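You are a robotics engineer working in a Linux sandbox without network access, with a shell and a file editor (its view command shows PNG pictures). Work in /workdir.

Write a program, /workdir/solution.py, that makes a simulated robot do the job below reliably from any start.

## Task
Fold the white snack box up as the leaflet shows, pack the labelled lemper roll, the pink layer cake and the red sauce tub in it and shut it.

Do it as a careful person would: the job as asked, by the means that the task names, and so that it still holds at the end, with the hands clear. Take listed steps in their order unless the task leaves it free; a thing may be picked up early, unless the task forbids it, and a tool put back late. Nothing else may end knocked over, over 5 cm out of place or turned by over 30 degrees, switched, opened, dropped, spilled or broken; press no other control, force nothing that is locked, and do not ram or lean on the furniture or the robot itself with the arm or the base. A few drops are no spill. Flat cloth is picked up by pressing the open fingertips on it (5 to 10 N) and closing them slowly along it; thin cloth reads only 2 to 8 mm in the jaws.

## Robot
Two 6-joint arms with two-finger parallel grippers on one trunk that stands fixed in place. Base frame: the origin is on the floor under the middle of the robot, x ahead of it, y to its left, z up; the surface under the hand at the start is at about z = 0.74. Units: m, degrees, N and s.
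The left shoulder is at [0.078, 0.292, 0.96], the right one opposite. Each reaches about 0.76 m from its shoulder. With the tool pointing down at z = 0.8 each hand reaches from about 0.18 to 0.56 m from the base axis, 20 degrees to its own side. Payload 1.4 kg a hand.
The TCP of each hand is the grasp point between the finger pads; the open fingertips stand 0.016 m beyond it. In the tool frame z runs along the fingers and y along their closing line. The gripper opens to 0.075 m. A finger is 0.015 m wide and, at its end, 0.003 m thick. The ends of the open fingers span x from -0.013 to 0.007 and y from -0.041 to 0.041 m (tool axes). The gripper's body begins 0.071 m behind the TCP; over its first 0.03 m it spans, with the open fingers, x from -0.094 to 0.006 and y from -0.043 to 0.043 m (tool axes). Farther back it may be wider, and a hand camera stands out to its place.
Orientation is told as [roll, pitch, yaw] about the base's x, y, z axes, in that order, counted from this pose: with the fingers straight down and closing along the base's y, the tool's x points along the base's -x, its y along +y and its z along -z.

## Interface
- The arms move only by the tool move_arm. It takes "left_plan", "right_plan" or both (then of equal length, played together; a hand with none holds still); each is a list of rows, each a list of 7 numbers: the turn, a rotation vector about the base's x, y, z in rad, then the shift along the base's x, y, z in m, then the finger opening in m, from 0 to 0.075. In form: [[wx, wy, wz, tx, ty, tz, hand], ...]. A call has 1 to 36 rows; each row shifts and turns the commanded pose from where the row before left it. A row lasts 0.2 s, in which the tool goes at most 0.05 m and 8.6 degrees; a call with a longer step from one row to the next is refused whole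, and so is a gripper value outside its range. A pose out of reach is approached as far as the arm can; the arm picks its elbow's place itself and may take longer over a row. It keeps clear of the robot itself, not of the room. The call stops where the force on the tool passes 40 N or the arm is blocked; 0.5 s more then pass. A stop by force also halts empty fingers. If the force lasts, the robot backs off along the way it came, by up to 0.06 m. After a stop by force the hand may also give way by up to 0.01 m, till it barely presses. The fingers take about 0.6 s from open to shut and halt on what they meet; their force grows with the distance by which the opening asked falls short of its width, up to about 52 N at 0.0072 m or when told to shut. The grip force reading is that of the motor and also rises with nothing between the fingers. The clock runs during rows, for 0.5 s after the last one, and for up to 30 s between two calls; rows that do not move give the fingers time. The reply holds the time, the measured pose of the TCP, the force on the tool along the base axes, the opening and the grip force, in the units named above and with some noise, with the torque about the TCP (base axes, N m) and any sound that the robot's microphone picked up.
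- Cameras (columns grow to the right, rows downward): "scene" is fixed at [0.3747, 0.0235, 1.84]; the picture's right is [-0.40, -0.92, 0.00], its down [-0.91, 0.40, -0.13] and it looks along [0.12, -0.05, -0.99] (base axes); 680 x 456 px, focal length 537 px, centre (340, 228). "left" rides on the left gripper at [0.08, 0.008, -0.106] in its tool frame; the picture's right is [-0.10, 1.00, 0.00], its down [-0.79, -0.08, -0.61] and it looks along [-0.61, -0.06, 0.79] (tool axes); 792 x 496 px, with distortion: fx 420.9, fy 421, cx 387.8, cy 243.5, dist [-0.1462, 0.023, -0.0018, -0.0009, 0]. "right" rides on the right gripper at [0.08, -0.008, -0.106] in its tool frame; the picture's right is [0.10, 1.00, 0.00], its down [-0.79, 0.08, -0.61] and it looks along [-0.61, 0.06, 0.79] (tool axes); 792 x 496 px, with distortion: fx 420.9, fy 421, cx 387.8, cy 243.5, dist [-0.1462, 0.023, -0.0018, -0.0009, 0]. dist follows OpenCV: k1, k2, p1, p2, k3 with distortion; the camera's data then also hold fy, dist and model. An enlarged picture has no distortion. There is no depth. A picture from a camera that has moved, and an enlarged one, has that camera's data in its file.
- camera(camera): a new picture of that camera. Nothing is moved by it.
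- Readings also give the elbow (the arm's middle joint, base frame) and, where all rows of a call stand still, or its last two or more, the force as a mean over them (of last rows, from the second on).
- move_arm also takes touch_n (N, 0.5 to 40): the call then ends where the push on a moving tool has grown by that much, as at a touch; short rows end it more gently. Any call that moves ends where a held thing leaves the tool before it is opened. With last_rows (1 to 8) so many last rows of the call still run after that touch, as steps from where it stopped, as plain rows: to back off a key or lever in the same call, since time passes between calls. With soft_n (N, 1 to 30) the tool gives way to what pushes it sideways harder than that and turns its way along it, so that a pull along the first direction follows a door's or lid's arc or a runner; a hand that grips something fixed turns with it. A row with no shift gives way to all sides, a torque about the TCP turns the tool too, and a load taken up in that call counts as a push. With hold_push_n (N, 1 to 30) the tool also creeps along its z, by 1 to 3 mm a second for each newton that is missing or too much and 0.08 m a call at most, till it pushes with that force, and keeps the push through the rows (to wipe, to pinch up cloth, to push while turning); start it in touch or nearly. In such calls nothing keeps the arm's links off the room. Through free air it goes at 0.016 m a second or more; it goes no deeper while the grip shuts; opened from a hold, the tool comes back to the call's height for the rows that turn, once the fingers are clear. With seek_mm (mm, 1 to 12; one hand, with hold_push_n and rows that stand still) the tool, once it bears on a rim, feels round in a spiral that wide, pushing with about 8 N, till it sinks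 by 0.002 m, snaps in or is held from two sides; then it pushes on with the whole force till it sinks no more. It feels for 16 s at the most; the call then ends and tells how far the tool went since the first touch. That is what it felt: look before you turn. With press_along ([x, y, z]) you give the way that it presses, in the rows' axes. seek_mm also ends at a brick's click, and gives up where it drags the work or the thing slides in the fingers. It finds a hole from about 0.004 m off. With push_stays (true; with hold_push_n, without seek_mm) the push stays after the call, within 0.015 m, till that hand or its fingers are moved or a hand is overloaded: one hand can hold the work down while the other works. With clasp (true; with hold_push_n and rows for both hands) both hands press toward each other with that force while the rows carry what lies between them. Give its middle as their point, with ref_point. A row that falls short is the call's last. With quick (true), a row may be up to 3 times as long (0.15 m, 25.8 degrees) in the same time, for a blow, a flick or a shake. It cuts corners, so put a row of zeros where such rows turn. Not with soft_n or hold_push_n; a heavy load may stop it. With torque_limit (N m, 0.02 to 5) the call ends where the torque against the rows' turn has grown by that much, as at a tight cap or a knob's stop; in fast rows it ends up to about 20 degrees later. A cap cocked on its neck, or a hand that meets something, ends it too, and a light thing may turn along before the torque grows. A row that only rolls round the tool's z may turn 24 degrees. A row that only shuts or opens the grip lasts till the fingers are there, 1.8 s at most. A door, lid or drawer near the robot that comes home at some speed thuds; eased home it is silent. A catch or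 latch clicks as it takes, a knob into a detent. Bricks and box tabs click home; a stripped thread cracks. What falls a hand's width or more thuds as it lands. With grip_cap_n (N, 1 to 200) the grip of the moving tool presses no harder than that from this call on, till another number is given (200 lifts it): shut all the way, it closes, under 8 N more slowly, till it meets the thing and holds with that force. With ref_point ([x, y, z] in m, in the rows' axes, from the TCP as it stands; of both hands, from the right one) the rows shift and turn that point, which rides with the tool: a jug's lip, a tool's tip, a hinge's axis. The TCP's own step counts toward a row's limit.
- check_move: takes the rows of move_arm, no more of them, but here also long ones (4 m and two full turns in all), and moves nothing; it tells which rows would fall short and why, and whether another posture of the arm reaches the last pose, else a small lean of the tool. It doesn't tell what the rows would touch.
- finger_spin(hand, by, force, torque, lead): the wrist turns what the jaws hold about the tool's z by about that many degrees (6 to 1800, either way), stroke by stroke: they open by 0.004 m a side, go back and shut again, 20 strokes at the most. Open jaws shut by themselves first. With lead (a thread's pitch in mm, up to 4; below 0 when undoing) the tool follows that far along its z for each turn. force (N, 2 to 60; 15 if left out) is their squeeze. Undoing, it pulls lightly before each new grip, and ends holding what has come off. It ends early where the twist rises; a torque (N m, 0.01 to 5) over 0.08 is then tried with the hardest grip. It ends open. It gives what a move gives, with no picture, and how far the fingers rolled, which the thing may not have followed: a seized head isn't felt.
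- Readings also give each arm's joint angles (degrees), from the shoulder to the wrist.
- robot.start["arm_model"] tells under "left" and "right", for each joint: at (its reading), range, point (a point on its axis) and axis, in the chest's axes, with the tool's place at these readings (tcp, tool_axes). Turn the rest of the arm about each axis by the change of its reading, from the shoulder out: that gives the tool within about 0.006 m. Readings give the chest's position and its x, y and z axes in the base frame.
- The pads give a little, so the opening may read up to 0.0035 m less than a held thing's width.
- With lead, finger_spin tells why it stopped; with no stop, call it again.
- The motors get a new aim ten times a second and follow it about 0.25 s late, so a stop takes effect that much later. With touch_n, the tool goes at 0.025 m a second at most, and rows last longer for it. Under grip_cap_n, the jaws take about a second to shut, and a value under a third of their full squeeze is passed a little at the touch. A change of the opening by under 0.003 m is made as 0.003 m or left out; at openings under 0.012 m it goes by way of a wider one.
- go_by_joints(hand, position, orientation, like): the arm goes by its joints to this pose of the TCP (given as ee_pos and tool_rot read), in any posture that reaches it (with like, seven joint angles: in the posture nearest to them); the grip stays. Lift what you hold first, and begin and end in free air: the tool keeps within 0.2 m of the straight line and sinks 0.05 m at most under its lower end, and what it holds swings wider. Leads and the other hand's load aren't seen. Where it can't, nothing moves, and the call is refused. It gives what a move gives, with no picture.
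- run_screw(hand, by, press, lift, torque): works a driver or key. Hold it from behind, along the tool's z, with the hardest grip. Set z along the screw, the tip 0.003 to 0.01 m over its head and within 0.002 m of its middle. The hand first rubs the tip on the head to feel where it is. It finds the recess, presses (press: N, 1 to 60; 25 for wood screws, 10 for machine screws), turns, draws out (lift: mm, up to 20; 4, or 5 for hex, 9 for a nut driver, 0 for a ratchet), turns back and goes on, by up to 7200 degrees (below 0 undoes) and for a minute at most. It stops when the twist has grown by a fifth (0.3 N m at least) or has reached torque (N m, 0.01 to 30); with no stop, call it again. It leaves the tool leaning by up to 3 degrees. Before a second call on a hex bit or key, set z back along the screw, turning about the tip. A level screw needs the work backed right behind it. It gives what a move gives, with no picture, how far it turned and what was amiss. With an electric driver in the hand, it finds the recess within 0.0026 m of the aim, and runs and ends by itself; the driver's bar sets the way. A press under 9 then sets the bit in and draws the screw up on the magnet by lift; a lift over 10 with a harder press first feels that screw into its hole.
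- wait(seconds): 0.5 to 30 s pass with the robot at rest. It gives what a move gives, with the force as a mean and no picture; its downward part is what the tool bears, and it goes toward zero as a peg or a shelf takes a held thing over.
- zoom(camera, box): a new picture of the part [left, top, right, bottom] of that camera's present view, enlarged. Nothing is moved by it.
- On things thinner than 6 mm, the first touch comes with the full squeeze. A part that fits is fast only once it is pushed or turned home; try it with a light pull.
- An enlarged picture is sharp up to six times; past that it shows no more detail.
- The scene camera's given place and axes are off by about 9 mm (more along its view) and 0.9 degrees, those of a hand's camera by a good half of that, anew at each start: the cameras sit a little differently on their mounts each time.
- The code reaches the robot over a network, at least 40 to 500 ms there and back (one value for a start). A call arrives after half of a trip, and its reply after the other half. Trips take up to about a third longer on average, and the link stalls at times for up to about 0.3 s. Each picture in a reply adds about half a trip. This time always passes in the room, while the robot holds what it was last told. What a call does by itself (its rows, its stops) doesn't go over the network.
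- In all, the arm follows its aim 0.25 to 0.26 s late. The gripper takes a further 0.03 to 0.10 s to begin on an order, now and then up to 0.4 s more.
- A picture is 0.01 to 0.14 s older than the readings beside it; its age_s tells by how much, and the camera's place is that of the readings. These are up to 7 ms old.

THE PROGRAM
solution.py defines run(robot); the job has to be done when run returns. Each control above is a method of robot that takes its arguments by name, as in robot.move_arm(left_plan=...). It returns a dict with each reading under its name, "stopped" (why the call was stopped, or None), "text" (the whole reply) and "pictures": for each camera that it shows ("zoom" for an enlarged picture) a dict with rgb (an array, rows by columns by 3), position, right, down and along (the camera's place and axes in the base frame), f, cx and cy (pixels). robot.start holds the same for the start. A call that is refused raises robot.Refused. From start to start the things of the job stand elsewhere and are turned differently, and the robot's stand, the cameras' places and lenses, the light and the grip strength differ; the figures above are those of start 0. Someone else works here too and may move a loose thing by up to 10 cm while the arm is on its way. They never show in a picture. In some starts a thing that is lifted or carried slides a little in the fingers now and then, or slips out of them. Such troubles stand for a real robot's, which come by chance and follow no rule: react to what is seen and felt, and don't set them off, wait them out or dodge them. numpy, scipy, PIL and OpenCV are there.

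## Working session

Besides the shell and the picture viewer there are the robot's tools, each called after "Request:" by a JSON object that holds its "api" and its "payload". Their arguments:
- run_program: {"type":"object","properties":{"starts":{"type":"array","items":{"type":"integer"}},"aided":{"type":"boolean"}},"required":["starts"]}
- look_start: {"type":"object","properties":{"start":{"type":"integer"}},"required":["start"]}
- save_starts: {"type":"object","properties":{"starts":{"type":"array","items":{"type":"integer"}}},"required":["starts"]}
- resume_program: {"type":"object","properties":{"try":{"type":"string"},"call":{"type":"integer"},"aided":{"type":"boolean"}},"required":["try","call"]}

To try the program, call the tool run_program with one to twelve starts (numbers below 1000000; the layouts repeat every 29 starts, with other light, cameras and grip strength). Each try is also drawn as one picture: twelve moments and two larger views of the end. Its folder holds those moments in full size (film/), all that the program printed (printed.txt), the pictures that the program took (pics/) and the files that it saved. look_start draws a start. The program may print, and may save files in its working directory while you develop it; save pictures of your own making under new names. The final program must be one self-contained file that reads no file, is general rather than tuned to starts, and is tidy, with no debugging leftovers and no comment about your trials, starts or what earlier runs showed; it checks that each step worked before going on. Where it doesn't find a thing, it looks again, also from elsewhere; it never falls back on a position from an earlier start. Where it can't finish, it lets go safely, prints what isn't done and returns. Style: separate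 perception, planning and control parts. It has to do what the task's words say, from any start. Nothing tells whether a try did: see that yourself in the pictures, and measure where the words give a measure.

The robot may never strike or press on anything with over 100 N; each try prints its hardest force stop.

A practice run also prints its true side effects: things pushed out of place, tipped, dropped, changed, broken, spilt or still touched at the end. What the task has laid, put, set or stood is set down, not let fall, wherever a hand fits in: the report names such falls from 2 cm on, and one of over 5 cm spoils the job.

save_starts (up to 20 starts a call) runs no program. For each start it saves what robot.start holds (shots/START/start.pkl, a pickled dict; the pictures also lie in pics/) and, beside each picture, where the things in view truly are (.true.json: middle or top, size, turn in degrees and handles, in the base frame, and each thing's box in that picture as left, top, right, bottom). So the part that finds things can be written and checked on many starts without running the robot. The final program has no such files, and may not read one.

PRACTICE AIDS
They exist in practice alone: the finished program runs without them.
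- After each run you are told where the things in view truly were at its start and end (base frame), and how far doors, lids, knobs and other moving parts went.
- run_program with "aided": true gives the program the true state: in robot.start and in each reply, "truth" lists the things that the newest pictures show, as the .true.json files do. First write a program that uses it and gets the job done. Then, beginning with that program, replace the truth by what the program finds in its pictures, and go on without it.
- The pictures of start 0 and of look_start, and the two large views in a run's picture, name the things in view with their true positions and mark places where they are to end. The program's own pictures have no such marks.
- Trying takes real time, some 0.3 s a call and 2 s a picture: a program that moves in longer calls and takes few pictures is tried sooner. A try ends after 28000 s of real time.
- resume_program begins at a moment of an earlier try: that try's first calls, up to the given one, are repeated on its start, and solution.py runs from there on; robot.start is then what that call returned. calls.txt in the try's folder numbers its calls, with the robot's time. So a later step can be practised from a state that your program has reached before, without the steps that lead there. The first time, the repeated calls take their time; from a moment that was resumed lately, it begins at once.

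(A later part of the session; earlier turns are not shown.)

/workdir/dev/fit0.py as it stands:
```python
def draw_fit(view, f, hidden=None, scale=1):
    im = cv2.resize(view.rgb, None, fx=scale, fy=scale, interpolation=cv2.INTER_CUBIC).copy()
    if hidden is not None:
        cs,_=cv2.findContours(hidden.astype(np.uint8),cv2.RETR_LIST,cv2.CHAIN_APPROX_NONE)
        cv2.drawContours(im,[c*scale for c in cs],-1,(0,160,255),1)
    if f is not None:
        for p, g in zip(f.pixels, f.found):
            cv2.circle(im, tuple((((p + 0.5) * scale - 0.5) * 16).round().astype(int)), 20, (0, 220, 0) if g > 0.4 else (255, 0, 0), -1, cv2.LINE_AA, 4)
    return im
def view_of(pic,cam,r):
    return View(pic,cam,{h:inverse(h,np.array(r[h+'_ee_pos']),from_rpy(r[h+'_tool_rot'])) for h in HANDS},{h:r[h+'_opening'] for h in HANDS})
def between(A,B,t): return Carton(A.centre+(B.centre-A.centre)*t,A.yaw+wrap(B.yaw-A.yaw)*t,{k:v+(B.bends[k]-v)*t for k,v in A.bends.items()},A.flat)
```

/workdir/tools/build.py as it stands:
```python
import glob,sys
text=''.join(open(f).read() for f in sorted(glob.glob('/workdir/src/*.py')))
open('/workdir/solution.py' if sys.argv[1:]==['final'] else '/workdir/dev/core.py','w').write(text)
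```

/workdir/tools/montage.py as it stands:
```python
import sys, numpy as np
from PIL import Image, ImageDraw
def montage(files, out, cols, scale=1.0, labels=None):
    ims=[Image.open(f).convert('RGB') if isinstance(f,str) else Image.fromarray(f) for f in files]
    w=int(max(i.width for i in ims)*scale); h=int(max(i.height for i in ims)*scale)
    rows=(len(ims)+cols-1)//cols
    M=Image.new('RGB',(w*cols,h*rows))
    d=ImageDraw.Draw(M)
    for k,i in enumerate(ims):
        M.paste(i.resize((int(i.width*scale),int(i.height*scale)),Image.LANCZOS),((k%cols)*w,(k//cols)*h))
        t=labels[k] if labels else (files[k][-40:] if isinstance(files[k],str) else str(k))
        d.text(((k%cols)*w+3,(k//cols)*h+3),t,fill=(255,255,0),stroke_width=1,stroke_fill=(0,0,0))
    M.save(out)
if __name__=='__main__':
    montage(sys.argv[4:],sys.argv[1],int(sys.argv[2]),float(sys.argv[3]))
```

```bash
cd /workdir && cat src/e_control.py src/f_senses.py
```

```text
# ----------------------------------------------------------------------------
# Control
# ----------------------------------------------------------------------------
class Stopped(Setback):
    """The robot ended a move early."""


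class Arms:
    """Moves the soft arms: a force is made by commanding a pose beyond the one that the hand is to have."""

    def __init__(self, robot, estimate):
        self.robot, self.estimate, self.reading = robot, estimate, robot.start
        self.command, self.aim, self.clicks = {}, {}, 0
        for hand in HANDS:
            self.anchor(hand, self.reading[hand + '_opening'])

    def joints(self, hand):
        return inverse(hand, np.array(self.reading[hand + '_ee_pos']), from_rpy(self.reading[hand + '_tool_rot']))

    def opening(self, hand):
        return self.reading[hand + '_opening']

    def anchor(self, hand, opening):
        """Takes the pose of a hand that touches nothing as its command."""
        q = self.joints(hand)
        self.command[hand] = q
        self.aim[hand] = aim_of(hand, q + self.estimate.joint_error(hand, q), opening)

    def spring_torques(self, hand):
        return JOINT_STIFFNESS * (self.command[hand] - self.joints(hand))

    def actual(self, hand):
        """The present aim with the place, axes and force that the hand truly has."""
        q, aim, torques = self.joints(hand), self.aim[hand], self.spring_torques(hand)
        p, R, joints, axes = arm_links(hand, q + self.estimate.joint_error(hand, q) - JOINT_GIVE * torques)
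        point = p + R @ aim.offset
        trust = vec(1, 1, 1, 4, 4, 4)
        force = np.linalg.lstsq(np.cross(axes, point - joints) * trust[:, None], torques * trust, rcond=None)[0]
        return aim.but(point=point, axes=R, force=force)

    def command_for(self, hand, aim):
        q = aim.joints(hand)
        if q is not None:
            q = aim.command(hand, q) - self.estimate.joint_error(hand, q)
        if joint_margin(q) < 0:
            raise Setback('a pose is out of reach of the %s hand' % hand)
        return q

    def follow(self, paths, pace=0.012, **options):
        """Leads hands through their lists of aims in step, by at most `pace` metres of command a row."""
        count = max(len(path) for path in paths.values())
        stations = {hand: [self.aim[hand]] + path + path[-1:] * (count - len(path)) for hand, path in paths.items()}
        steps = {hand: [] for hand in paths}
        for i in range(count):
            ends = {hand: (steps[hand][-1][1] if steps[hand] else self.command[hand],
                           self.command_for(hand, stations[hand][i + 1])) for hand in paths}
            rows = max(self.rows_between(hand, *ends[hand], pace) for hand in paths)
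            for hand in paths:
                a, b = stations[hand][i:i + 2]
                slack = ends[hand][0] - self.command_for(hand, a)
                for share in np.linspace(0, 1, rows + 1)[1:]:
                    aim = a.towards(b, share)
                    steps[hand].append((aim, self.command_for(hand, aim) + slack * (1 - share)))
        self.play(steps, **options)

    def swing(self, paths, pace=0.04):
        """Takes hands through their lists of aims in free air, straight by the joints."""
        count = max(len(path) for path in paths.values())
        steps = {hand: [(self.aim[hand], self.command[hand])] for hand in paths}
        for i in range(count):
            aims = {hand: path[min(i, len(path) - 1)] for hand, path in paths.items()}
            ends = {hand: (steps[hand][-1][1], self.command_for(hand, aims[hand])) for hand in paths}
            rows = max(self.rows_between(hand, *ends[hand], pace) for hand in paths)
            for hand, (a, b) in ends.items():
                steps[hand] += [(aims[hand], a + (b - a) * share) for share in np.linspace(0, 1, rows + 1)[1:]]
        self.play({hand: way[1:] for hand, way in steps.items()})

    @staticmethod
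    def rows_between(hand, a, b, pace):
        poses = [forward(hand, a + (b - a) * share) for share in np.linspace(0, 1, 7)]
        shift = max(np.linalg.norm(v[0] - u[0]) for u, v in zip(poses, poses[1:]))
        twist = max(np.linalg.norm(log_rot(v[1] @ u[1].T)) for u, v in zip(poses, poses[1:]))
        return int(np.ceil(6 * max(shift / pace, np.degrees(twist) / min(7.0, 500 * pace), 0.01)))

    def play(self, steps, holding=False, **options):
        """Sends lists of (aim, commanded joints) to the robot, a row each. Unless `holding`, card may leave the fingers.
        Any stop makes the measured poses the commands of both hands."""
        done, lapses = 0, 0
        while done < max(map(len, steps.values())):
            plans = {}
            for hand, way in steps.items():
                way = way[done:done + 36]
                poses = [forward(hand, q) for q in [self.command[hand]] + [q for _, q in way]]
                plans[hand + '_plan'] = [[float(v) for v in (*log_rot(b[1] @ a[1].T), *(b[0] - a[0]), aim.opening)]
                                         for a, b, (aim, _) in zip(poses, poses[1:], way)]
                self.aim[hand], self.command[hand] = way[-1]
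            self.reading = self.robot.move_arm(**plans, **options)
            self.clicks += self.reading['text'].count('click')
            stop = self.reading['stopped']
            if stop:
                idle = {hand: [(self.aim[hand], self.command[hand])] * max(map(len, steps.values())) for hand in HANDS}
                self.command = {hand: self.joints(hand) for hand in HANDS}
                if holding or 'left the tool' not in stop or lapses > 5:
                    raise Stopped(stop)
                row = done + int(re.search(r'row (\d+)', stop).group(1)) - 1
                steps, done, lapses = self.rejoined({**idle, **steps}, row), 0, lapses + 1
            elif 'out of reach' in self.reading['text']:
                raise Setback('a pose was out of reach')
            else:
                done += 36

    def rejoined(self, steps, row):
        """The steps from a row on, after rows that lead there from the present commands."""
        count = max(self.rows_between(hand, self.command[hand], way[row][1], 0.02) for hand, way in steps.items())
        return {hand: [(way[row][0], self.command[hand] + (way[row][1] - self.command[hand]) * k / count)
                       for k in range(1, count)] + way[row:] for hand, way in steps.items()}

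    def settle(self, hand):
        """Takes out the error that the joints' friction leaves in free air."""
        error = self.command_for(hand, self.aim[hand]) - self.joints(hand)
        self.play({hand: [(self.aim[hand], self.command[hand] + 0.8 * error)]})


# ----------------------------------------------------------------------------
# Looking
# ----------------------------------------------------------------------------
NEAR_SEARCH = WIDE_SEARCH[1:]
FINE_SEARCH = ((8, (4, 3, 2)), WIDE_SEARCH[-1])


class Eyes:
    """Takes pictures and feeds them to the estimate."""

    def __init__(self, robot, arms):
        self.robot, self.arms, self.estimate = robot, arms, arms.estimate
        self.scene = self.wrap(robot.start['pictures']['scene'], 'scene')
        self.white, self.tabletop = {}, Tabletop()

    def wrap(self, picture, camera):
        view = View(picture, camera, {h: self.arms.joints(h) for h in HANDS}, {h: self.arms.opening(h) for h in HANDS})
        self.estimate.aim_view(view)
        return view

    def view(self, camera):
        return self.wrap(self.robot.camera(camera=camera)['pictures'][camera], camera)

    def close_up(self, points):
        """An enlarged picture from the scene camera that takes in the points."""
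        self.estimate.aim_view(self.scene)
        pixels, size = self.scene.project(points)[0], self.scene.size
        half = size * np.clip(((np.ptp(pixels, axis=0) + 24) / size).max(), 0.17, 1.0) / 2
        middle = np.clip((pixels.min(0) + pixels.max(0)) / 2, half, size - half)
        box = [int(v) for v in (*(middle - half), *(middle + half))]
        return self.wrap(self.robot.zoom(camera='scene', box=box)['pictures']['zoom'], 'scene')

    def box_view(self):
        return self.close_up(carton_points(self.estimate.carton()))

    def refine(self, view, search=NEAR_SEARCH, least=0.55):
        hidden = self.estimate.robot_cover(view)
        fit = self.estimate.fit_carton(view, hidden, self.estimate.x, search)
        if fit is None or fit.score < least:
            return None
        self.estimate.accept(fit)
        if view.camera not in self.white and fit.weight.sum() > 40:
            self.white[view.camera] = card_colour(view, hidden, self.estimate.carton())
        return fit

    def search_box(self, view, twists, least=0.55):
        """Looks for the box all over a view, turned by any of the twists."""
        found, score = find_carton(view, self.estimate.robot_cover(view), self.estimate.carton(), twists)
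        if score < 0.25:
            return None
        known = self.estimate.x.copy(), self.estimate.cov.copy()
        self.estimate.expect_place(found.centre, found.yaw, 0.02, 4)
        fit = self.refine(view, FINE_SEARCH if view.camera == 'scene' else WIDE_SEARCH, least)
        if fit is None:
            self.estimate.x, self.estimate.cov = known
        return fit

    def measure_bend(self, view, crease, low, high):
        """Finds a crease's angle within a range; None where the view doesn't show it."""
        angles = np.arange(low, high + 0.1, 1.0)
        evidence = self.estimate.scan_bend(view, self.estimate.robot_cover(view), crease, angles)
        if evidence.max() < 2:
            return None
        self.estimate.expect_bend(crease, angles[evidence.argmax()], 3)
        self.refine(view, least=0.45)
        return self.estimate.carton().bends[crease]

    def tints(self, view):
        return tint_masks(view, self.white.get(view.camera, self.white['scene']))

    def map_table(self, views):
        for view in views:
            hidden = self.estimate.robot_cover(view)
            self.tabletop.add(view, self.tints(view), hidden)
        self.tabletop.conclude(self.estimate.carton())

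    def spot(self, view, snack):
        """A snack as a view shows it, and how well it fits."""
        hidden = self.estimate.robot_cover(view)
        card = view.cover(self.estimate.carton().pieces(), 2)
        return find_snack(view, self.tints(view), hidden, card, snack, self.tabletop)
```

```bash
cd /workdir && cat src/g_job.py
```

```text
# ----------------------------------------------------------------------------
# The job
# ----------------------------------------------------------------------------
class Job:
    def __init__(self, robot):
        self.robot, self.estimate = robot, Estimate()
        self.arms = Arms(robot, self.estimate)
        self.eyes = Eyes(robot, self.arms)
        self.tabletop, self.bench = self.eyes.tabletop, None
        self.loose, self.holding = {}, set()

    @property
    def carton(self):
        return self.estimate.carton()

    def note(self, text):
        pass

    def persist(self, step, *args, tries=3):
        """Does a step, and after a setback does it again with the hands cleared."""
        for left in reversed(range(tries)):
            try:
                return step(*args)
            except Setback as setback:
                if not left:
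                    raise
                print('Trying again: %s' % setback)
                self.clear_hands()

    # Moving the hands

    def obstacles(self, but=None):
        snacks = [snack.points() for name, snack in self.loose.items() if name != but]
        return np.vstack([carton_points(self.carton, ('base',)), self.tabletop.obstacles()] + snacks)

    def travel(self, hand, goal):
        arms, other = self.arms, OTHER[hand]
        obstacles = np.vstack([self.obstacles(), piece_points(robot_pieces(other, arms.joints(other), arms.opening(other)))])
        arms.swing({hand: plan_travel(hand, arms.aim[hand], goal, obstacles)})

    def retire(self, *hands, to=rest_aim):
        for hand in hands:
            if np.linalg.norm(self.arms.aim[hand].point - to(hand).point) > 0.005:
                self.travel(hand, to(hand))

    def wait(self, seconds):
        self.arms.reading = self.robot.wait(seconds=seconds)

    def let_up(self, *hands, back=0.03):
        aims = {hand: self.arms.aim[hand] for hand in hands}
        self.arms.follow({hand: [aim.relaxed(), aim.withdrawn(back)] for hand, aim in aims.items()}, pace=0.02)

    def press(self, hand, aims):
        """Pushes as hard as the aims ask, or as the robot's force limit allows."""
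        try:
            self.arms.follow({hand: aims})
        except Stopped:
            self.arms.follow({hand: [aims[-1].relaxed()], OTHER[hand]: [self.arms.aim[OTHER[hand]]]})

    def take(self, hand, grip, opening, back, force=25):
        """Comes in along the fingers and shuts them on card."""
        self.travel(hand, grip.but(opening=opening).withdrawn(back))
        self.arms.follow({hand: [grip.relaxed().but(opening=opening)]}, pace=0.02)
        self.shut_on_card(hand, [grip.relaxed(), grip], force)

    def shut_on_card(self, hand, aims, force=25):
        self.arms.follow({hand: aims}, grip_cap_n=force)
        if self.arms.opening(hand) < 0.0012:
            raise Setback('the %s hand missed the card' % hand)

    def let_go(self, hand, opening=0.02, back=0.08):
        aim = self.arms.aim[hand].relaxed()
        self.holding.discard(hand)
        self.arms.follow({hand: [aim] + [aim.but(opening=opening)] * 3 + [aim.but(opening=opening).withdrawn(back)]}, pace=0.02)

    def clear_hands(self):
        """Both hands stop pushing, open, draw back from where they truly are and go to rest."""
        for hand in sorted(HANDS, key=lambda hand: hand in self.holding):
            now = self.arms.actual(hand).relaxed()
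            if np.linalg.norm(now.point - rest_aim(hand).point) > 0.03:
                now = now.but(opening=min(self.arms.opening(hand) + 0.014, OPEN))
                way = [now] * 4 + [aim for aim in (now.withdrawn(0.04), now.withdrawn(0.09)) if reach_margin(hand, [aim]) > 2]
                self.arms.follow({hand: way}, pace=0.02)
                self.retire(hand)
        self.holding.clear()

    # Finding things

    def views_from_elsewhere(self, *scene_views):
        """Ever more views of the table, for as long as they are asked for; hands that hold the box stay."""
        free = [hand for hand in HANDS if hand not in self.holding]
        for place in (rest_aim, lookout_aim):
            self.retire(*free, to=place)
            yield from (look() for look in scene_views)
            yield from (self.eyes.view(hand) for hand in free)

    def find_box(self, twists=range(-36, 37, 6), least=0.55):
        for view in self.views_from_elsewhere(lambda: self.eyes.view('scene')):
            if self.eyes.search_box(view, twists, least):
                self.eyes.refine(self.eyes.box_view(), least=least)
                return view
        raise Setback('the box is not to be seen')

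    def look_at_box(self, shift=0.006, twist=2, least=0.4):
        self.estimate.doubt_place(shift, twist)
        if not self.eyes.refine(self.eyes.box_view(), least=least):
            self.find_box(least=least)
        self.note('looked')

    def find_snacks(self, snacks):
        """Looks round each snack's last place, then all over the table."""
        def area(x, y, half):
            return lambda: self.eyes.close_up(vec(x, y, TABLE) + cuboid((-half, half), (-half, half), (0,)))

        areas = [area(*self.loose[snack.name].foot[:2], 0.13) for snack in snacks if snack.name in self.loose]
        best = {snack.name: (None, 0.3) for snack in snacks}
        for view in self.views_from_elsewhere(*areas, *(area(0.46, y, 0.25) for y in (0.22, -0.38, -0.05))):
            for snack in snacks:
                best[snack.name] = max(best[snack.name], self.eyes.spot(view, snack.at(TABLE * Z, 0)), key=lambda pair: pair[1])
            if min(score for _, score in best.values()) > 0.55:
                break
        for name, (snack, _) in best.items():
            if snack is None:
                raise Setback('the %s is not to be seen' % name)
            self.loose[name] = snack
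        self.note('snacks %s' % [float(round(score, 2)) for _, score in best.values()])

    def calibrate(self, count):
        """Each hand's camera looks at the flat blank, which shows where the hand truly is."""
        views = []
        for hand in HANDS:
            for aim in plan_survey(hand, self.carton)[:count]:
                self.travel(hand, aim)
                view = self.eyes.view(hand)
                if self.estimate.mount_spread(hand) > 0.002:
                    self.estimate.learn_mount(view)
                views += [view] if self.eyes.refine(view, WIDE_SEARCH) else []
            self.retire(hand)
        return views

    def survey(self):
        first = [self.eyes.wrap(self.robot.start['pictures'][hand], hand) for hand in HANDS]
        for view in first:
            self.estimate.learn_mount(view)
        self.arms.swing({hand: [rest_aim(hand)] for hand in HANDS})
        views = [self.eyes.scene, self.find_box(range(0, 360, 6))] + self.calibrate(3)
        self.eyes.map_table(views + [self.eyes.view(hand) for hand in HANDS])
        side = 1 if cosd(self.carton.yaw) < 0 else -1
        self.bench = Bench(side, self.tabletop.overrun(Bench(side, 0).flat))
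        self.find_snacks(SNACKS)

    # Moving the snacks

    def pick(self, snack, grip):
        """Comes down on a snack in steps, looking again before each, and gives it as it was gripped."""
        hand, arms = grip.hand, self.arms
        self.travel(hand, grip.approach(snack)[0])
        for step, tolerance in ((1, 0.03), (2, 0.012)):
            seen, score = self.eyes.spot(self.eyes.view(hand), snack)
            twist = 0 if seen is None or snack.round else wrap(seen.yaw - snack.yaw, 180)
            self.note('seen %.2f' % score)
            if score < 0.4 or np.linalg.norm(seen.foot - snack.foot) > tolerance or abs(twist) > 25:
                raise Setback('the %s is not where it was' % snack.name)
            snack = self.loose[snack.name] = snack.at(seen.foot, snack.yaw + twist)
            arms.follow({hand: [grip.approach(snack)[step]]})
        arms.follow({hand: [grip.aim(snack, 0.014)]})
        arms.follow({hand: [grip.aim(snack, -OPEN)] * 5}, grip_cap_n=snack.squeeze)
        self.note('gripped')
        self.check_grip(snack, grip)
        return snack

    def check_grip(self, snack, grip):
        if not -0.009 < self.arms.opening(grip.hand) - grip.width(snack) < 0.012:
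            raise Setback('the %s is not in the fingers' % snack.name)

    def carry(self, grip, stations):
        aims = [aim.but(opening=0.0) for _, aim in grip.carry(stations)]
        self.arms.follow({grip.hand: aims}, pace=0.015, holding=True)
        self.check_grip(stations[0], grip)

    def set_down(self, snack, grip):
        hand = grip.hand
        self.arms.follow({hand: [self.arms.aim[hand].but(force=-1.5 * Z)]}, holding=True)
        self.note('set down')
        self.let_go(hand, self.arms.opening(hand) + 0.009, HOVER)

    def park(self, name):
        """Moves a snack that is in the way, or that could not be packed as it stands."""
        self.find_snacks([self.loose[name]])
        snack, obstacles = self.loose[name], self.obstacles(but=name)
        swept = swept_points(self.carton, self.bench, self.tabletop)
        if crowding(snack.foot, swept, []) < 0.008 and any(packing_grips(snack, obstacles)):
            return
        plan = plan_parking(snack, [s for s in self.loose.values() if s is not snack], swept, self.tabletop, obstacles)
        if plan is None:
            raise Setback('the %s cannot be moved aside' % name)
        grip, stations = plan
        self.carry(grip, [self.pick(snack, grip)] + stations[1:])
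        self.set_down(stations[-1], grip)
        self.loose[name] = stations[-1]

    def pack(self, name):
        self.find_snacks([self.loose[name]])
        self.look_at_box()
        snack = self.loose[name]
        plan = plan_packing(snack, self.carton, self.obstacles(but=name))
        if plan is None:
            raise Setback('the %s cannot be brought into the box' % name)
        grip, stations = plan
        self.carry(grip, [self.pick(snack, grip)] + stations[1:])
        self.set_down(stations[-1], grip)
        del self.loose[name]
        self.retire(grip.hand)

    # Bringing the blank to the bench

    def bring_blank(self):
        for _ in range(6):
            self.find_box()
            self.note('blank')
            carton, goal = self.carton, self.bench.flat
            if np.linalg.norm(carton.centre - goal.centre) < 0.014 and abs(wrap(carton.yaw - goal.yaw)) < 4:
                return
            way = plan_slide_way(carton, carton.towards(goal, 1 / FOLLOWS), self.tabletop)
            strokes = plan_slide(way, self.tabletop)
            for hand in HANDS:
                self.travel(hand, strokes[hand][0].withdrawn(0.03))
            self.arms.follow({hand: [aims[0].relaxed()] + aims for hand, aims in strokes.items()}, pace=0.015)
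            self.note('slid')
            self.let_up(*HANDS)
            end = carton.towards(way[len(strokes['left']) - 1], FOLLOWS)
            self.estimate.expect_place(end.centre, end.yaw, 0.02, 6)
        raise Setback('the blank does not follow the fingers')

    # Folding

    def tip_base(self, hand, hold):
        """With the back wall held flat, the base is raised and let down again; gives the tilt that it keeps."""
        side, arms = self.bench.side, self.arms
        push = self.carton.axes[:, 1]
        self.travel(hand, plan_raising(self.carton, side, 9)[0].relaxed().shifted(0.02 * Z - 0.007 * push))
        self.estimate.doubt_place(0.003, 1)
        self.eyes.refine(self.eyes.view(hand))
        aims = plan_raising(self.carton, side, 9)
        arms.follow({hand: [aims[0].shifted(-0.006 * push).but(force=-2.5 * Z), aims[0].but(force=5 * push - 2.3 * Z)]}, pace=0.007)
        self.note('edge')
        arms.follow({hand: aims, OTHER[hand]: plan_counter(hold, aims)})
        self.wait(2)
        self.note('raised')
        off = [aims[-1].relaxed(), aims[-1].relaxed().shifted(-0.09 * push)]
        arms.follow({hand: off, OTHER[hand]: [hold]}, pace=0.02)
        self.estimate.flat = 'back'
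        arms.follow({hand: [front_grip(self.carton.bent({'back': 22}), side, -92, 0.05, 23).withdrawn(0.06)]}, pace=0.03)
        tilt = self.eyes.measure_bend(self.eyes.view(hand), 'back', 0, 45)
        self.note('tilt %s' % tilt)
        if tilt is None or tilt < 10:
            raise Setback('the base did not come up')
        return tilt

    def raise_walls(self):
        """Folds the back wall and the front wall, and turns the box with its front toward the robot."""
        bench, side, arms = self.bench, self.bench.side, self.arms
        hand, holder, hold = HAND_AT[-side], HAND_AT[side], back_wall_hold(self.carton, side)
        self.travel(holder, hold.withdrawn(0.03))
        arms.follow({holder: [hold.relaxed(), hold]})
        tilt = self.tip_base(hand, hold)
        around = front_grip(self.carton, side, -92, 0.05, max(45 - tilt, 0))
        grip = front_grip(self.carton.bent({'back': 45}), side)
        arms.follow({hand: [around.withdrawn(0.04), around, grip.but(opening=0.012)]})
        self.shut_on_card(hand, [grip])
        self.estimate.expect_bend('back', 45, 3)
        self.let_up(holder)
        self.retire(holder)
        self.note('pinched')
        arms.follow({hand: plan_overfolding(self.carton, bench)}, pace=0.02)
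        self.wait(15)
        self.note('overfolded')
        arms.follow({hand: plan_front_wall(bench)}, pace=0.02)
        self.wait(10)
        self.note('front bent')
        eased = bench.turned.bent({'front': 76})
        arms.follow({hand: plan_turning(bench) + [front_grip(eased, side)]}, pace=0.02)
        self.note('turned')
        self.let_go(hand, 0.03, 0.11)
        self.estimate.flat = 'base'
        self.estimate.expect_place(eased.centre, eased.yaw, 0.012, 4)
        self.estimate.expect_bend('front', 68, 5)
        self.estimate.expect_bend('back', 67, 5)
        self.estimate.doubt_bends(['lid'], 2)
        self.retire(hand)
        self.look_at_box()

    def hold_box(self, side):
        """The hand of one side takes the box, from the other hand if that has it."""
        hand = HAND_AT[side]
        if hand not in self.holding:
            hold = box_hold(self.carton, side)
            self.take(hand, hold if self.holding else hold.relaxed(), 0.02 if self.holding else 0.03, 0.07)
            if not self.holding:
                self.arms.follow({hand: plan_squaring(self.carton, side, self.bench)}, pace=0.015)
                self.estimate.expect_place(self.bench.square.centre, self.bench.square.yaw, 0.006, 2)
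                self.estimate.expect_bend('front', 89, 2)
            self.holding.add(hand)
        if OTHER[hand] in self.holding:
            self.let_go(OTHER[hand])
        self.look_at_box()

    def fold_ears(self):
        for side in (-self.bench.side, self.bench.side):
            self.hold_box(-side)
            self.fold_ear('back ear', side)
            self.fold_ear('front ear', side)
            self.look_at_box()

    def roll_side_walls(self):
        side = self.bench.side
        self.right_back_wall(side)
        for side, pivot in ((side, 150), (-side, 98)):
            self.hold_box(-side)
            self.note('clicks %d' % self.roll_side_wall(side, pivot))
            self.holding.add(HAND_AT[side])
        for hand in HANDS:
            self.let_go(hand)
            self.retire(hand)

    def close_box(self):
        self.retire(*HANDS)
        self.look_at_box()
        self.hold_box(-1)
        self.fold_flap(1)
        self.look_at_box()
        self.fold_wing(1)
        self.look_at_box()
        self.hold_box(1)
        self.fold_wing(-1)
        self.estimate.doubt_bends(['lid', ('wing', 1), ('wing', -1)], 5)
        self.look_at_box()
        self.shut_lid(-1)
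        self.retire(*HANDS)

    def work(self, hand, aims, **options):
        """One hand goes through its aims while the other holds the box against it."""
        holder = OTHER[hand]
        hold = self.arms.aim[holder]
        self.arms.follow({hand: aims + aims[-1:], holder: plan_bracing(hold, aims) + [hold]}, **options)

    def fold_ear(self, ear, side):
        hand, carton = HAND_AT[side], self.carton
        if ear == 'front ear':
            aims = plan_front_ear(carton, side)
            self.travel(hand, aims[0].withdrawn(0.06))
        else:
            aims = plan_back_ear(carton, side)
            self.travel(hand, aims[0].shifted(0.05 * side * carton.axes[:, 0] + 0.01 * Z))
            self.estimate.expect_bend('back', 57, 5)
        self.work(hand, aims)
        self.estimate.expect_bend((ear, side), 93, 5)
        self.note(ear)

    def right_back_wall(self, side):
        hand, aims = HAND_AT[side], plan_righting(self.carton, side)
        self.travel(hand, aims[0])
        self.arms.follow({hand: aims[1:]}, pace=0.015)
        self.estimate.expect_bend('back', 80, 3)
        return self.eyes.measure_bend(self.eyes.close_up(carton_points(self.carton)), 'back', 60, 95) or 80

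    def roll_side_wall(self, side, pivot):
        """The holder tips the box about a line `pivot` mm to its side, so that a finger gets under the free edge."""
        hand, holder, arms, carton = HAND_AT[side], HAND_AT[-side], self.arms, self.carton
        aims, hold, out = plan_side_wall(carton, side), arms.aim[holder], side * carton.axes[:, 0]
        under = aims[0].relaxed()
        self.travel(hand, under.shifted(0.035 * out + 0.01 * Z))
        arms.follow({holder: [hold.relaxed(), hold.relaxed().turned(carton.at(-pivot * side, 0), carton.axes[:, 1], -6 * side)]})
        self.note('tilted')
        arms.follow({hand: [under.shifted(0.03 * out), under]})
        arms.follow({hand: aims[:1], holder: [hold.relaxed(), hold]})
        self.work(hand, aims[1:])
        self.note('laid over')
        arms.follow({hand: plan_tuck(carton, side)})
        self.note('tucked')
        heard = arms.clicks
        for force in (25, 35, 50):
            arms.follow({hand: [arms.aim[hand].relaxed().but(opening=0.0)] * 3}, grip_cap_n=force)
            if arms.opening(hand) < 0.0115:
                break
        self.note('shut %d' % force)
        arms.follow({hand: [side_hold(carton, side, 0.0, 0)]}, grip_cap_n=25)
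        for attempt in range(4):
            self.press(hand, [side_hold(carton, side, 0.0, 16)] * 3)
            self.note('squeeze')
            self.press(hand, [side_hold(carton, side, 0.013, press) for press in (16, 26, 26)])
            self.note('press')
            if arms.clicks >= heard + 2:
                break
        arms.follow({hand: [side_hold(carton, side, 0.013, 8), side_hold(carton, side, 0.0, 8)]}, grip_cap_n=20)
        for crease in ('outer', 'rim', 'inner', 'front ear', 'back ear'):
            self.estimate.expect_bend((crease, side), 90, 1)
        for wall in ('front', 'back'):
            self.estimate.expect_bend(wall, 88, 2)
        return arms.clicks - heard

    def fold_flap(self, side):
        hand, aims = HAND_AT[side], plan_flap(self.carton, side)
        self.take(hand, aims[0].relaxed(), 0.06, 0.04, 35)
        self.work(hand, aims[:4])
        self.note('flap turned')
        self.work(hand, aims[4:7])
        self.note('opened')
        self.work(hand, aims[7:])
        self.note('flap pushed')
        self.work(hand, [aims[-3].relaxed(), aims[-3].relaxed().shifted(0.012 * Z).withdrawn(0.06)])
        self.estimate.expect_bend('flap', 64, 5)
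        self.note('flap')

    def fold_wing(self, side):
        hand, aims = HAND_AT[side], plan_wing(self.carton, side)
        self.travel(hand, aims[0].withdrawn(0.04))
        self.work(hand, aims[:7])
        self.note('wing pushed')
        self.work(hand, aims[7:-4], grip_cap_n=20)
        self.wait(1.5)
        self.note('wing squeezed')
        self.work(hand, aims[-4:])
        self.estimate.expect_bend(('wing', side), 100, 5)
        self.note('wing')

    def shut_lid(self, side):
        hand, arms, carton = HAND_AT[side], self.arms, self.carton
        aims = plan_fork_entry(carton, side)
        self.travel(hand, aims[0])
        self.work(hand, aims[1:])
        self.note('astride')
        self.let_go(OTHER[hand], 0.02, 0.11)
        self.note('alone')
        for angle in (6, 14, 26, 40, 54):
            arms.follow({hand: [lid_fork(carton, side, angle)]})
            self.note('lid %d' % angle)
        for _ in range(6):
            now = arms.actual(hand)
            spare = (now.point[2] - abs(now.axes[2, 1]) * FORK / 2 - TABLE) / MM - 77
            if spare < 3:
                break
            angle += np.clip(spare / 2, 2, 8)
            arms.follow({hand: [lid_fork(carton, side, angle)]})
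            self.note('lid %d' % angle)
        aims = plan_shutting(carton, side, 70)
        for aim in aims:
            arms.follow({hand: [aim]})
            self.note('shutting')
        self.wait(7)
        arms.follow({hand: [aims[-1].relaxed(), aims[-1].relaxed().shifted(0.08 * Z)]})
```

```bash
cd /workdir && cat dev/R.py dev/L.py
```

```text
"""stage runner with logging for the whole pipeline"""
import pickle,sys,time,os,traceback,contextlib
from H import *
STAGES=['survey','park','slide','walls','ears','sides','pack','close']
SN={'lemper roll':'labelled lemper roll','layer cake':'pink layer cake','sauce tub':'red sauce tub'}
class Run:
    def __init__(s,robot,mark=None):
        if mark:
            m=pickle.load(open('/workdir/runs/'+mark+'.pkl','rb')); s.spy=Spy(robot,m['n'],m['start'],m['true'],m['box']); s.spy.things=m['things']; s.J=m['J']
            s.J.robot=s.J.arms.robot=s.J.eyes.robot=s.spy
        else:
            s.spy=Spy(robot); s.J=Job(s.spy)
        s.A,s.E,s.I=s.J.arms,s.J.estimate,s.J.eyes; s.last=dict(s.spy.true); s.k=0; s.said={}; s.hook()
    def hook(s):
        s.J.note=s.note
        def refine(view,*a,**k):
            f=Eyes.refine(s.I,view,*a,**k); s.k+=1
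            g=f or s.E.fit_carton(view,s.E.robot_cover(view),s.E.x,a[0] if a else NEAR_SEARCH)
            print('[%d%s %s%s]'%(s.k,view.camera[0],g and '%.2f w%d'%(g.score,g.weight.sum()),'' if f else ' REJECTED'),end=''); Image.fromarray(draw_fit(view,g,s.E.robot_cover(view))).save('fit%02d.jpg'%s.k); return f
        s.I.refine=refine
    def mark(s,name):
        J=s.J; J.robot=J.arms.robot=J.eyes.robot=None; del J.note,s.I.refine
        pickle.dump(dict(n=s.spy.n,start=s.spy.start,true=s.spy.true,box=s.spy.box,things=s.spy.things,J=J),open(name+'.pkl','wb'))
        J.robot=J.arms.robot=J.eyes.robot=s.spy; s.hook(); print('MARK',name,s.spy.n,'t=%.0f'%getattr(s.spy,'time',0))
    def note(s,text):
        C=s.E.carton()
        if not text.startswith(('snacks','seen','gripped','set down')): Lab.note(s,text)
        else:
            print('#%d %s'%(s.spy.n,text),end='')
            for n,k in s.J.loose.items():
                t=s.spy.things.get(SN[n]); key=(tuple(k.foot),t and tuple(t['centre'])); same=s.said.get(n)==key; s.said[n]=key
                if t and not same: print(' %s at %s err(%.0f,%.0f,%.0f) z%.0f tilt%s'%(n[-4:],(np.array(t['centre'][:2])*1e3).round().astype(int),*((k.foot-t['centre'])[:2]*1e3),0 if k.round else wrap(k.yaw-t['yaw'],180),(t['centre'][2]-TABLE-k.size[2]/2)*1e3,t.get('tilt')),end='')
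            print(' open',[round(s.A.opening(h)*1e3,1) for h in HANDS],'lag',*[((s.A.actual(h).point-s.A.aim[h].point)*1e3).round() for h in HANDS])
        if text=='looked':
            bad=['%s %.0f/%.0f'%(tag(k),C.bends[k],v) for k,v in s.spy.true.items() if abs(C.bends[k]-v)>4]
            if bad: print('      est/true',', '.join(bad))
    def survey(s): s.J.survey(); print('side',s.J.bench.side,'flat x',s.J.bench.flat.centre[0]); T=s.J.tabletop; m=np.dstack([T.bare*90+(T.extent>0)*60,(T.extent>0)*100,T.covered*80]).astype(np.uint8); m[T.cells(T.fixtures)]=255; Image.fromarray(m[::-1,::-1]).save('map.png')
    def park(s):
        for k in SNACKS: s.J.persist(s.J.park,k.name)
    def slide(s): s.J.bring_blank(); s.J.calibrate(5); s.J.look_at_box()
    def walls(s): s.J.raise_walls()
    def ears(s): s.J.fold_ears()
    def sides(s): s.J.roll_side_walls()
    def pack(s):
        for k in SNACKS:
            s.J.persist(s.J.pack,k.name); s.I.view('scene'); t=s.spy.things[SN[k.name]]; print('   packed',k.name,Carton(s.spy.box['centre'],s.spy.box['yaw']).local(np.array(t['centre'])) if s.spy.box else '',t.get('tilt'))
    def close(s): s.J.close_box(); s.I.view('scene'); s.note('end')
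def main(robot,last='close',mark=None):
    with open('log.txt','w',buffering=1) as f, contextlib.redirect_stdout(f):
        R=Run(robot,mark); first=STAGES.index(mark.split('/')[1])+1 if mark else 0; res='ok'
        for st in STAGES[first:STAGES.index(last)+1]:
            try: getattr(R,st)(); R.mark(st)
            except Exception as e:
                print(' < '.join('%s:%d'%(x.name,x.lineno) for x in traceback.extract_tb(e.__traceback__)[:1:-1]),repr(e)); res='FAILED in %s at call %d: %r'%(st,R.spy.n,e); R.I.view('scene'); R.note('failed'); break
    print(res,'|',R.spy.angles() if res!='ok' else '')
"""offline: everything in src plus helpers"""
import glob,json,pickle,sys,time,subprocess
from PIL import Image
subprocess.run([sys.executable,'/workdir/tools/build.py'])
from core import *
exec(open('/workdir/dev/fit0.py').read())
sys.path.insert(0,'/workdir/tools')
from montage import montage
np.set_printoptions(precision=3,suppress=True,linewidth=200)
def load_pic(f):
    p=json.load(open(f.replace('.png','.json'))); p['rgb']=np.array(Image.open(f).convert('RGB')); return p
def sketch(carton,aims,looks=((0,0,-1),(1,0,0),(0,1,0)),centre=None,scale=700,size=(440,400),extra=()):
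    """orthographic views; looks are in the carton's frame"""
    ims=[]; c=carton.at(0,0,90) if centre is None else centre
    shapes=[(np.column_stack([PANELS[n].hull,np.full(len(PANELS[n].hull),1.5)])*MM@R.T+t,(235,225,180)) for n,(R,t) in carton.frames().items()]
    for h,a in aims.items():
        if a.joints(h) is not None: shapes+=[(p,(120,160,255) if h=='left' else (255,140,120)) for p in robot_pieces(h,a.joints(h),a.opening)]
    shapes+=[(p,(100,220,100)) for p in extra]
    for d in looks:
        d=carton.axes@unit(d); r=carton.axes[:,0] if abs(d[2])>0.95 else unit(np.cross(d,Z)); dn=np.cross(d,r); im=np.full((size[1],size[0],3),255,np.uint8)
        for pts,col in sorted(shapes,key=lambda s:-(s[0].mean(0)@d)):
            hull=cv2.convexHull((np.column_stack([(pts-c)@r,(pts-c)@dn])*scale+np.array(size)/2).round().astype(np.int32))
            o=im.copy(); cv2.fillConvexPoly(o,hull,col); im=cv2.addWeighted(o,0.55,im,0.45,0); cv2.polylines(im,[hull],True,(40,40,40),1,cv2.LINE_AA)
        ims.append(im)
    return ims
def pcs(h,a,cmd=False):
    q=a.joints(h)
    if q is None: return None
    if cmd: q=q+a.torques(h,q)*(1/JOINT_STIFFNESS+JOINT_GIVE)
    return robot_pieces(h,q,a.opening)
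def cgap(h,a,C,without=(),fingers=True):
    p=pcs(h,a)
    return -99 if p is None else gap(p if fingers else p[2:],carton_points(C,without))*1e3
def tgap(h,a):
    p=pcs(h,a)
    return -99 if p is None else (np.vstack(p[2:])[:,2].min()-TABLE)*1e3
def agap(l,r,cmd=False):
    a,b=pcs('left',l,cmd),pcs('right',r,cmd)
    return -99 if a is None or b is None else gap(a,piece_points(b),0.12)*1e3
def xmin(h,a,cmd=True):
    p=pcs(h,a,cmd)
    if p is None: return -99
    P=np.vstack(p[:-2]); P=P[P[:,2]<1.03]
    return P[:,0].min()*1e3
def frame(C,head,lean,roll):
    """head: lean heading (deg, box frame); roll: heading (box frame) of the tool x axis"""
    d=lambda a:C.axes@vec(cosd(a),sind(a),0)
    z=pointing(d(head),lean); R=turn(np.cross(-Z,z)/max(np.linalg.norm(np.cross(-Z,z)),1e-9),lean)
    return tool_frame(z,x=R@d(roll))
def search_hold(h,C,pt,force,cartons,others,opening=0.0,leans=(0,12,24,36),without=('base',),top=6,heads=range(0,360,30),rolls=range(0,360,30)):
    P=np.vstack([carton_points(c,without) for c in cartons]); O=np.vstack([piece_points(pcs(OTHER[h],a)) for a in others]) if others else np.zeros((0,3)); out=[]
    for lean in leans:
        for head in (heads if lean else [0]):
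            for roll in rolls:
                a=Aim(C.at(*pt),frame(C,head,lean,roll),opening,force=force)
                m=reach_margin(h,[a,a.withdrawn(0.04)])
                if m<4: continue
                p=pcs(h,a); g=gap(p,P)*1e3; o=gap(p,O,0.08)*1e3; t=tgap(h,a); xm=xmin(h,a)
                out.append((min(m/12,g/15,o/50,t/20,(xm-175)/25),head,lean,roll,round(m),round(g),round(o),round(t),round(xm)))
    out.sort(key=lambda r:(-min(r[0],1),r[2],-r[0]))
    for r in out[:top]: print('  score %.2f head %d lean %d roll %d | margin %d card %d arm %d table %d xmin %d'%r)
    return out
def judge(h,steps,hold=None,without=(),text=''):
    R=[(reach_margin(h,[a]),xmin(h,a),tgap(h,a),cgap(h,a,D,without),99 if hold is None else min(agap(*((a,hold) if h=='left' else (hold,a)),c) for c in (0,1))) for D,a in steps]
    R=np.array(R).round().astype(int); print(text,' '.join('%s %s'%(n,str(R[:,i].tolist()).replace(' ','')) for i,n in enumerate(('reach','xmin','table','card','arm')) if R[:,i].min()<(20,200,20,15,45)[i]))
def margins(h,D,a,hold,without,ahead=None):
    r=reach_margin(h,[a])
    if r<0: return (r,0,0,0,0)
    pts=carton_points(D,without); p=pcs(h,a)
    return (r,min(xmin(h,a),xmin(h,a,False)),tgap(h,a),gap(p,pts,0.03)*1e3,99 if hold is None else gap(pcs(h,a,True),hold,0.06)*1e3)
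def optimise(h,make,P,hold,without,want=(20,200,20,18,45),scale=(10,10,10,6,12),smooth=0.004,steps=(12,6,3),free=None):
    """make(i,p)->(D,aim); coordinate descent on the rows of P"""
    P=np.array(P,float); cache={}; hp=None if hold is None else piece_points(pcs(OTHER[h],hold))
    def cost(i,p):
        k=(i,*p)
        if k not in cache:
            D,a=make(i,p); m=np.array(margins(h,D,a,hp,without)); cache[k]=(np.sum((np.maximum(want-m,0)/scale)**2),m)
        return cache[k][0]
    total=lambda P:sum(cost(i,p) for i,p in enumerate(P))+smooth*np.sum(np.diff(P,axis=0)**2)/4
    best=total(P); n=len(P)
    groups=[[i] for i in range(n)]+[list(range(i)) for i in range(2,n+1)]+[list(range(i,n)) for i in range(1,n-1)]
    for st in steps:
        better=True
        while better:
            better=False
            for g in groups:
                for j in (range(P.shape[1]) if free is None else free):
                    for d in (st,-st):
                        Q=P.copy(); Q[g,j]+=d; c=total(Q)
                        if c<best-1e-3: best,P,better=c,Q,True
    print('cost %.2f'%best)
    for i,p in enumerate(P): print('  ',p.round().astype(int).tolist(),cache[(i,*p)][1].round().astype(int))
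    return P
def nearest(h,a,D,without=()):
    p=pcs(h,a); N=['f']*4+['palm','body','stick','cam','motor','wrist','fore','upper']
    r=min((gap([p[i]],carton_points(D,[m for m in NAMES if m!=n]),0.04)*1e3,str(n),N[i]) for n in NAMES if n not in without for i in range(len(p)))
    return '%.0f %s %s'%r
```

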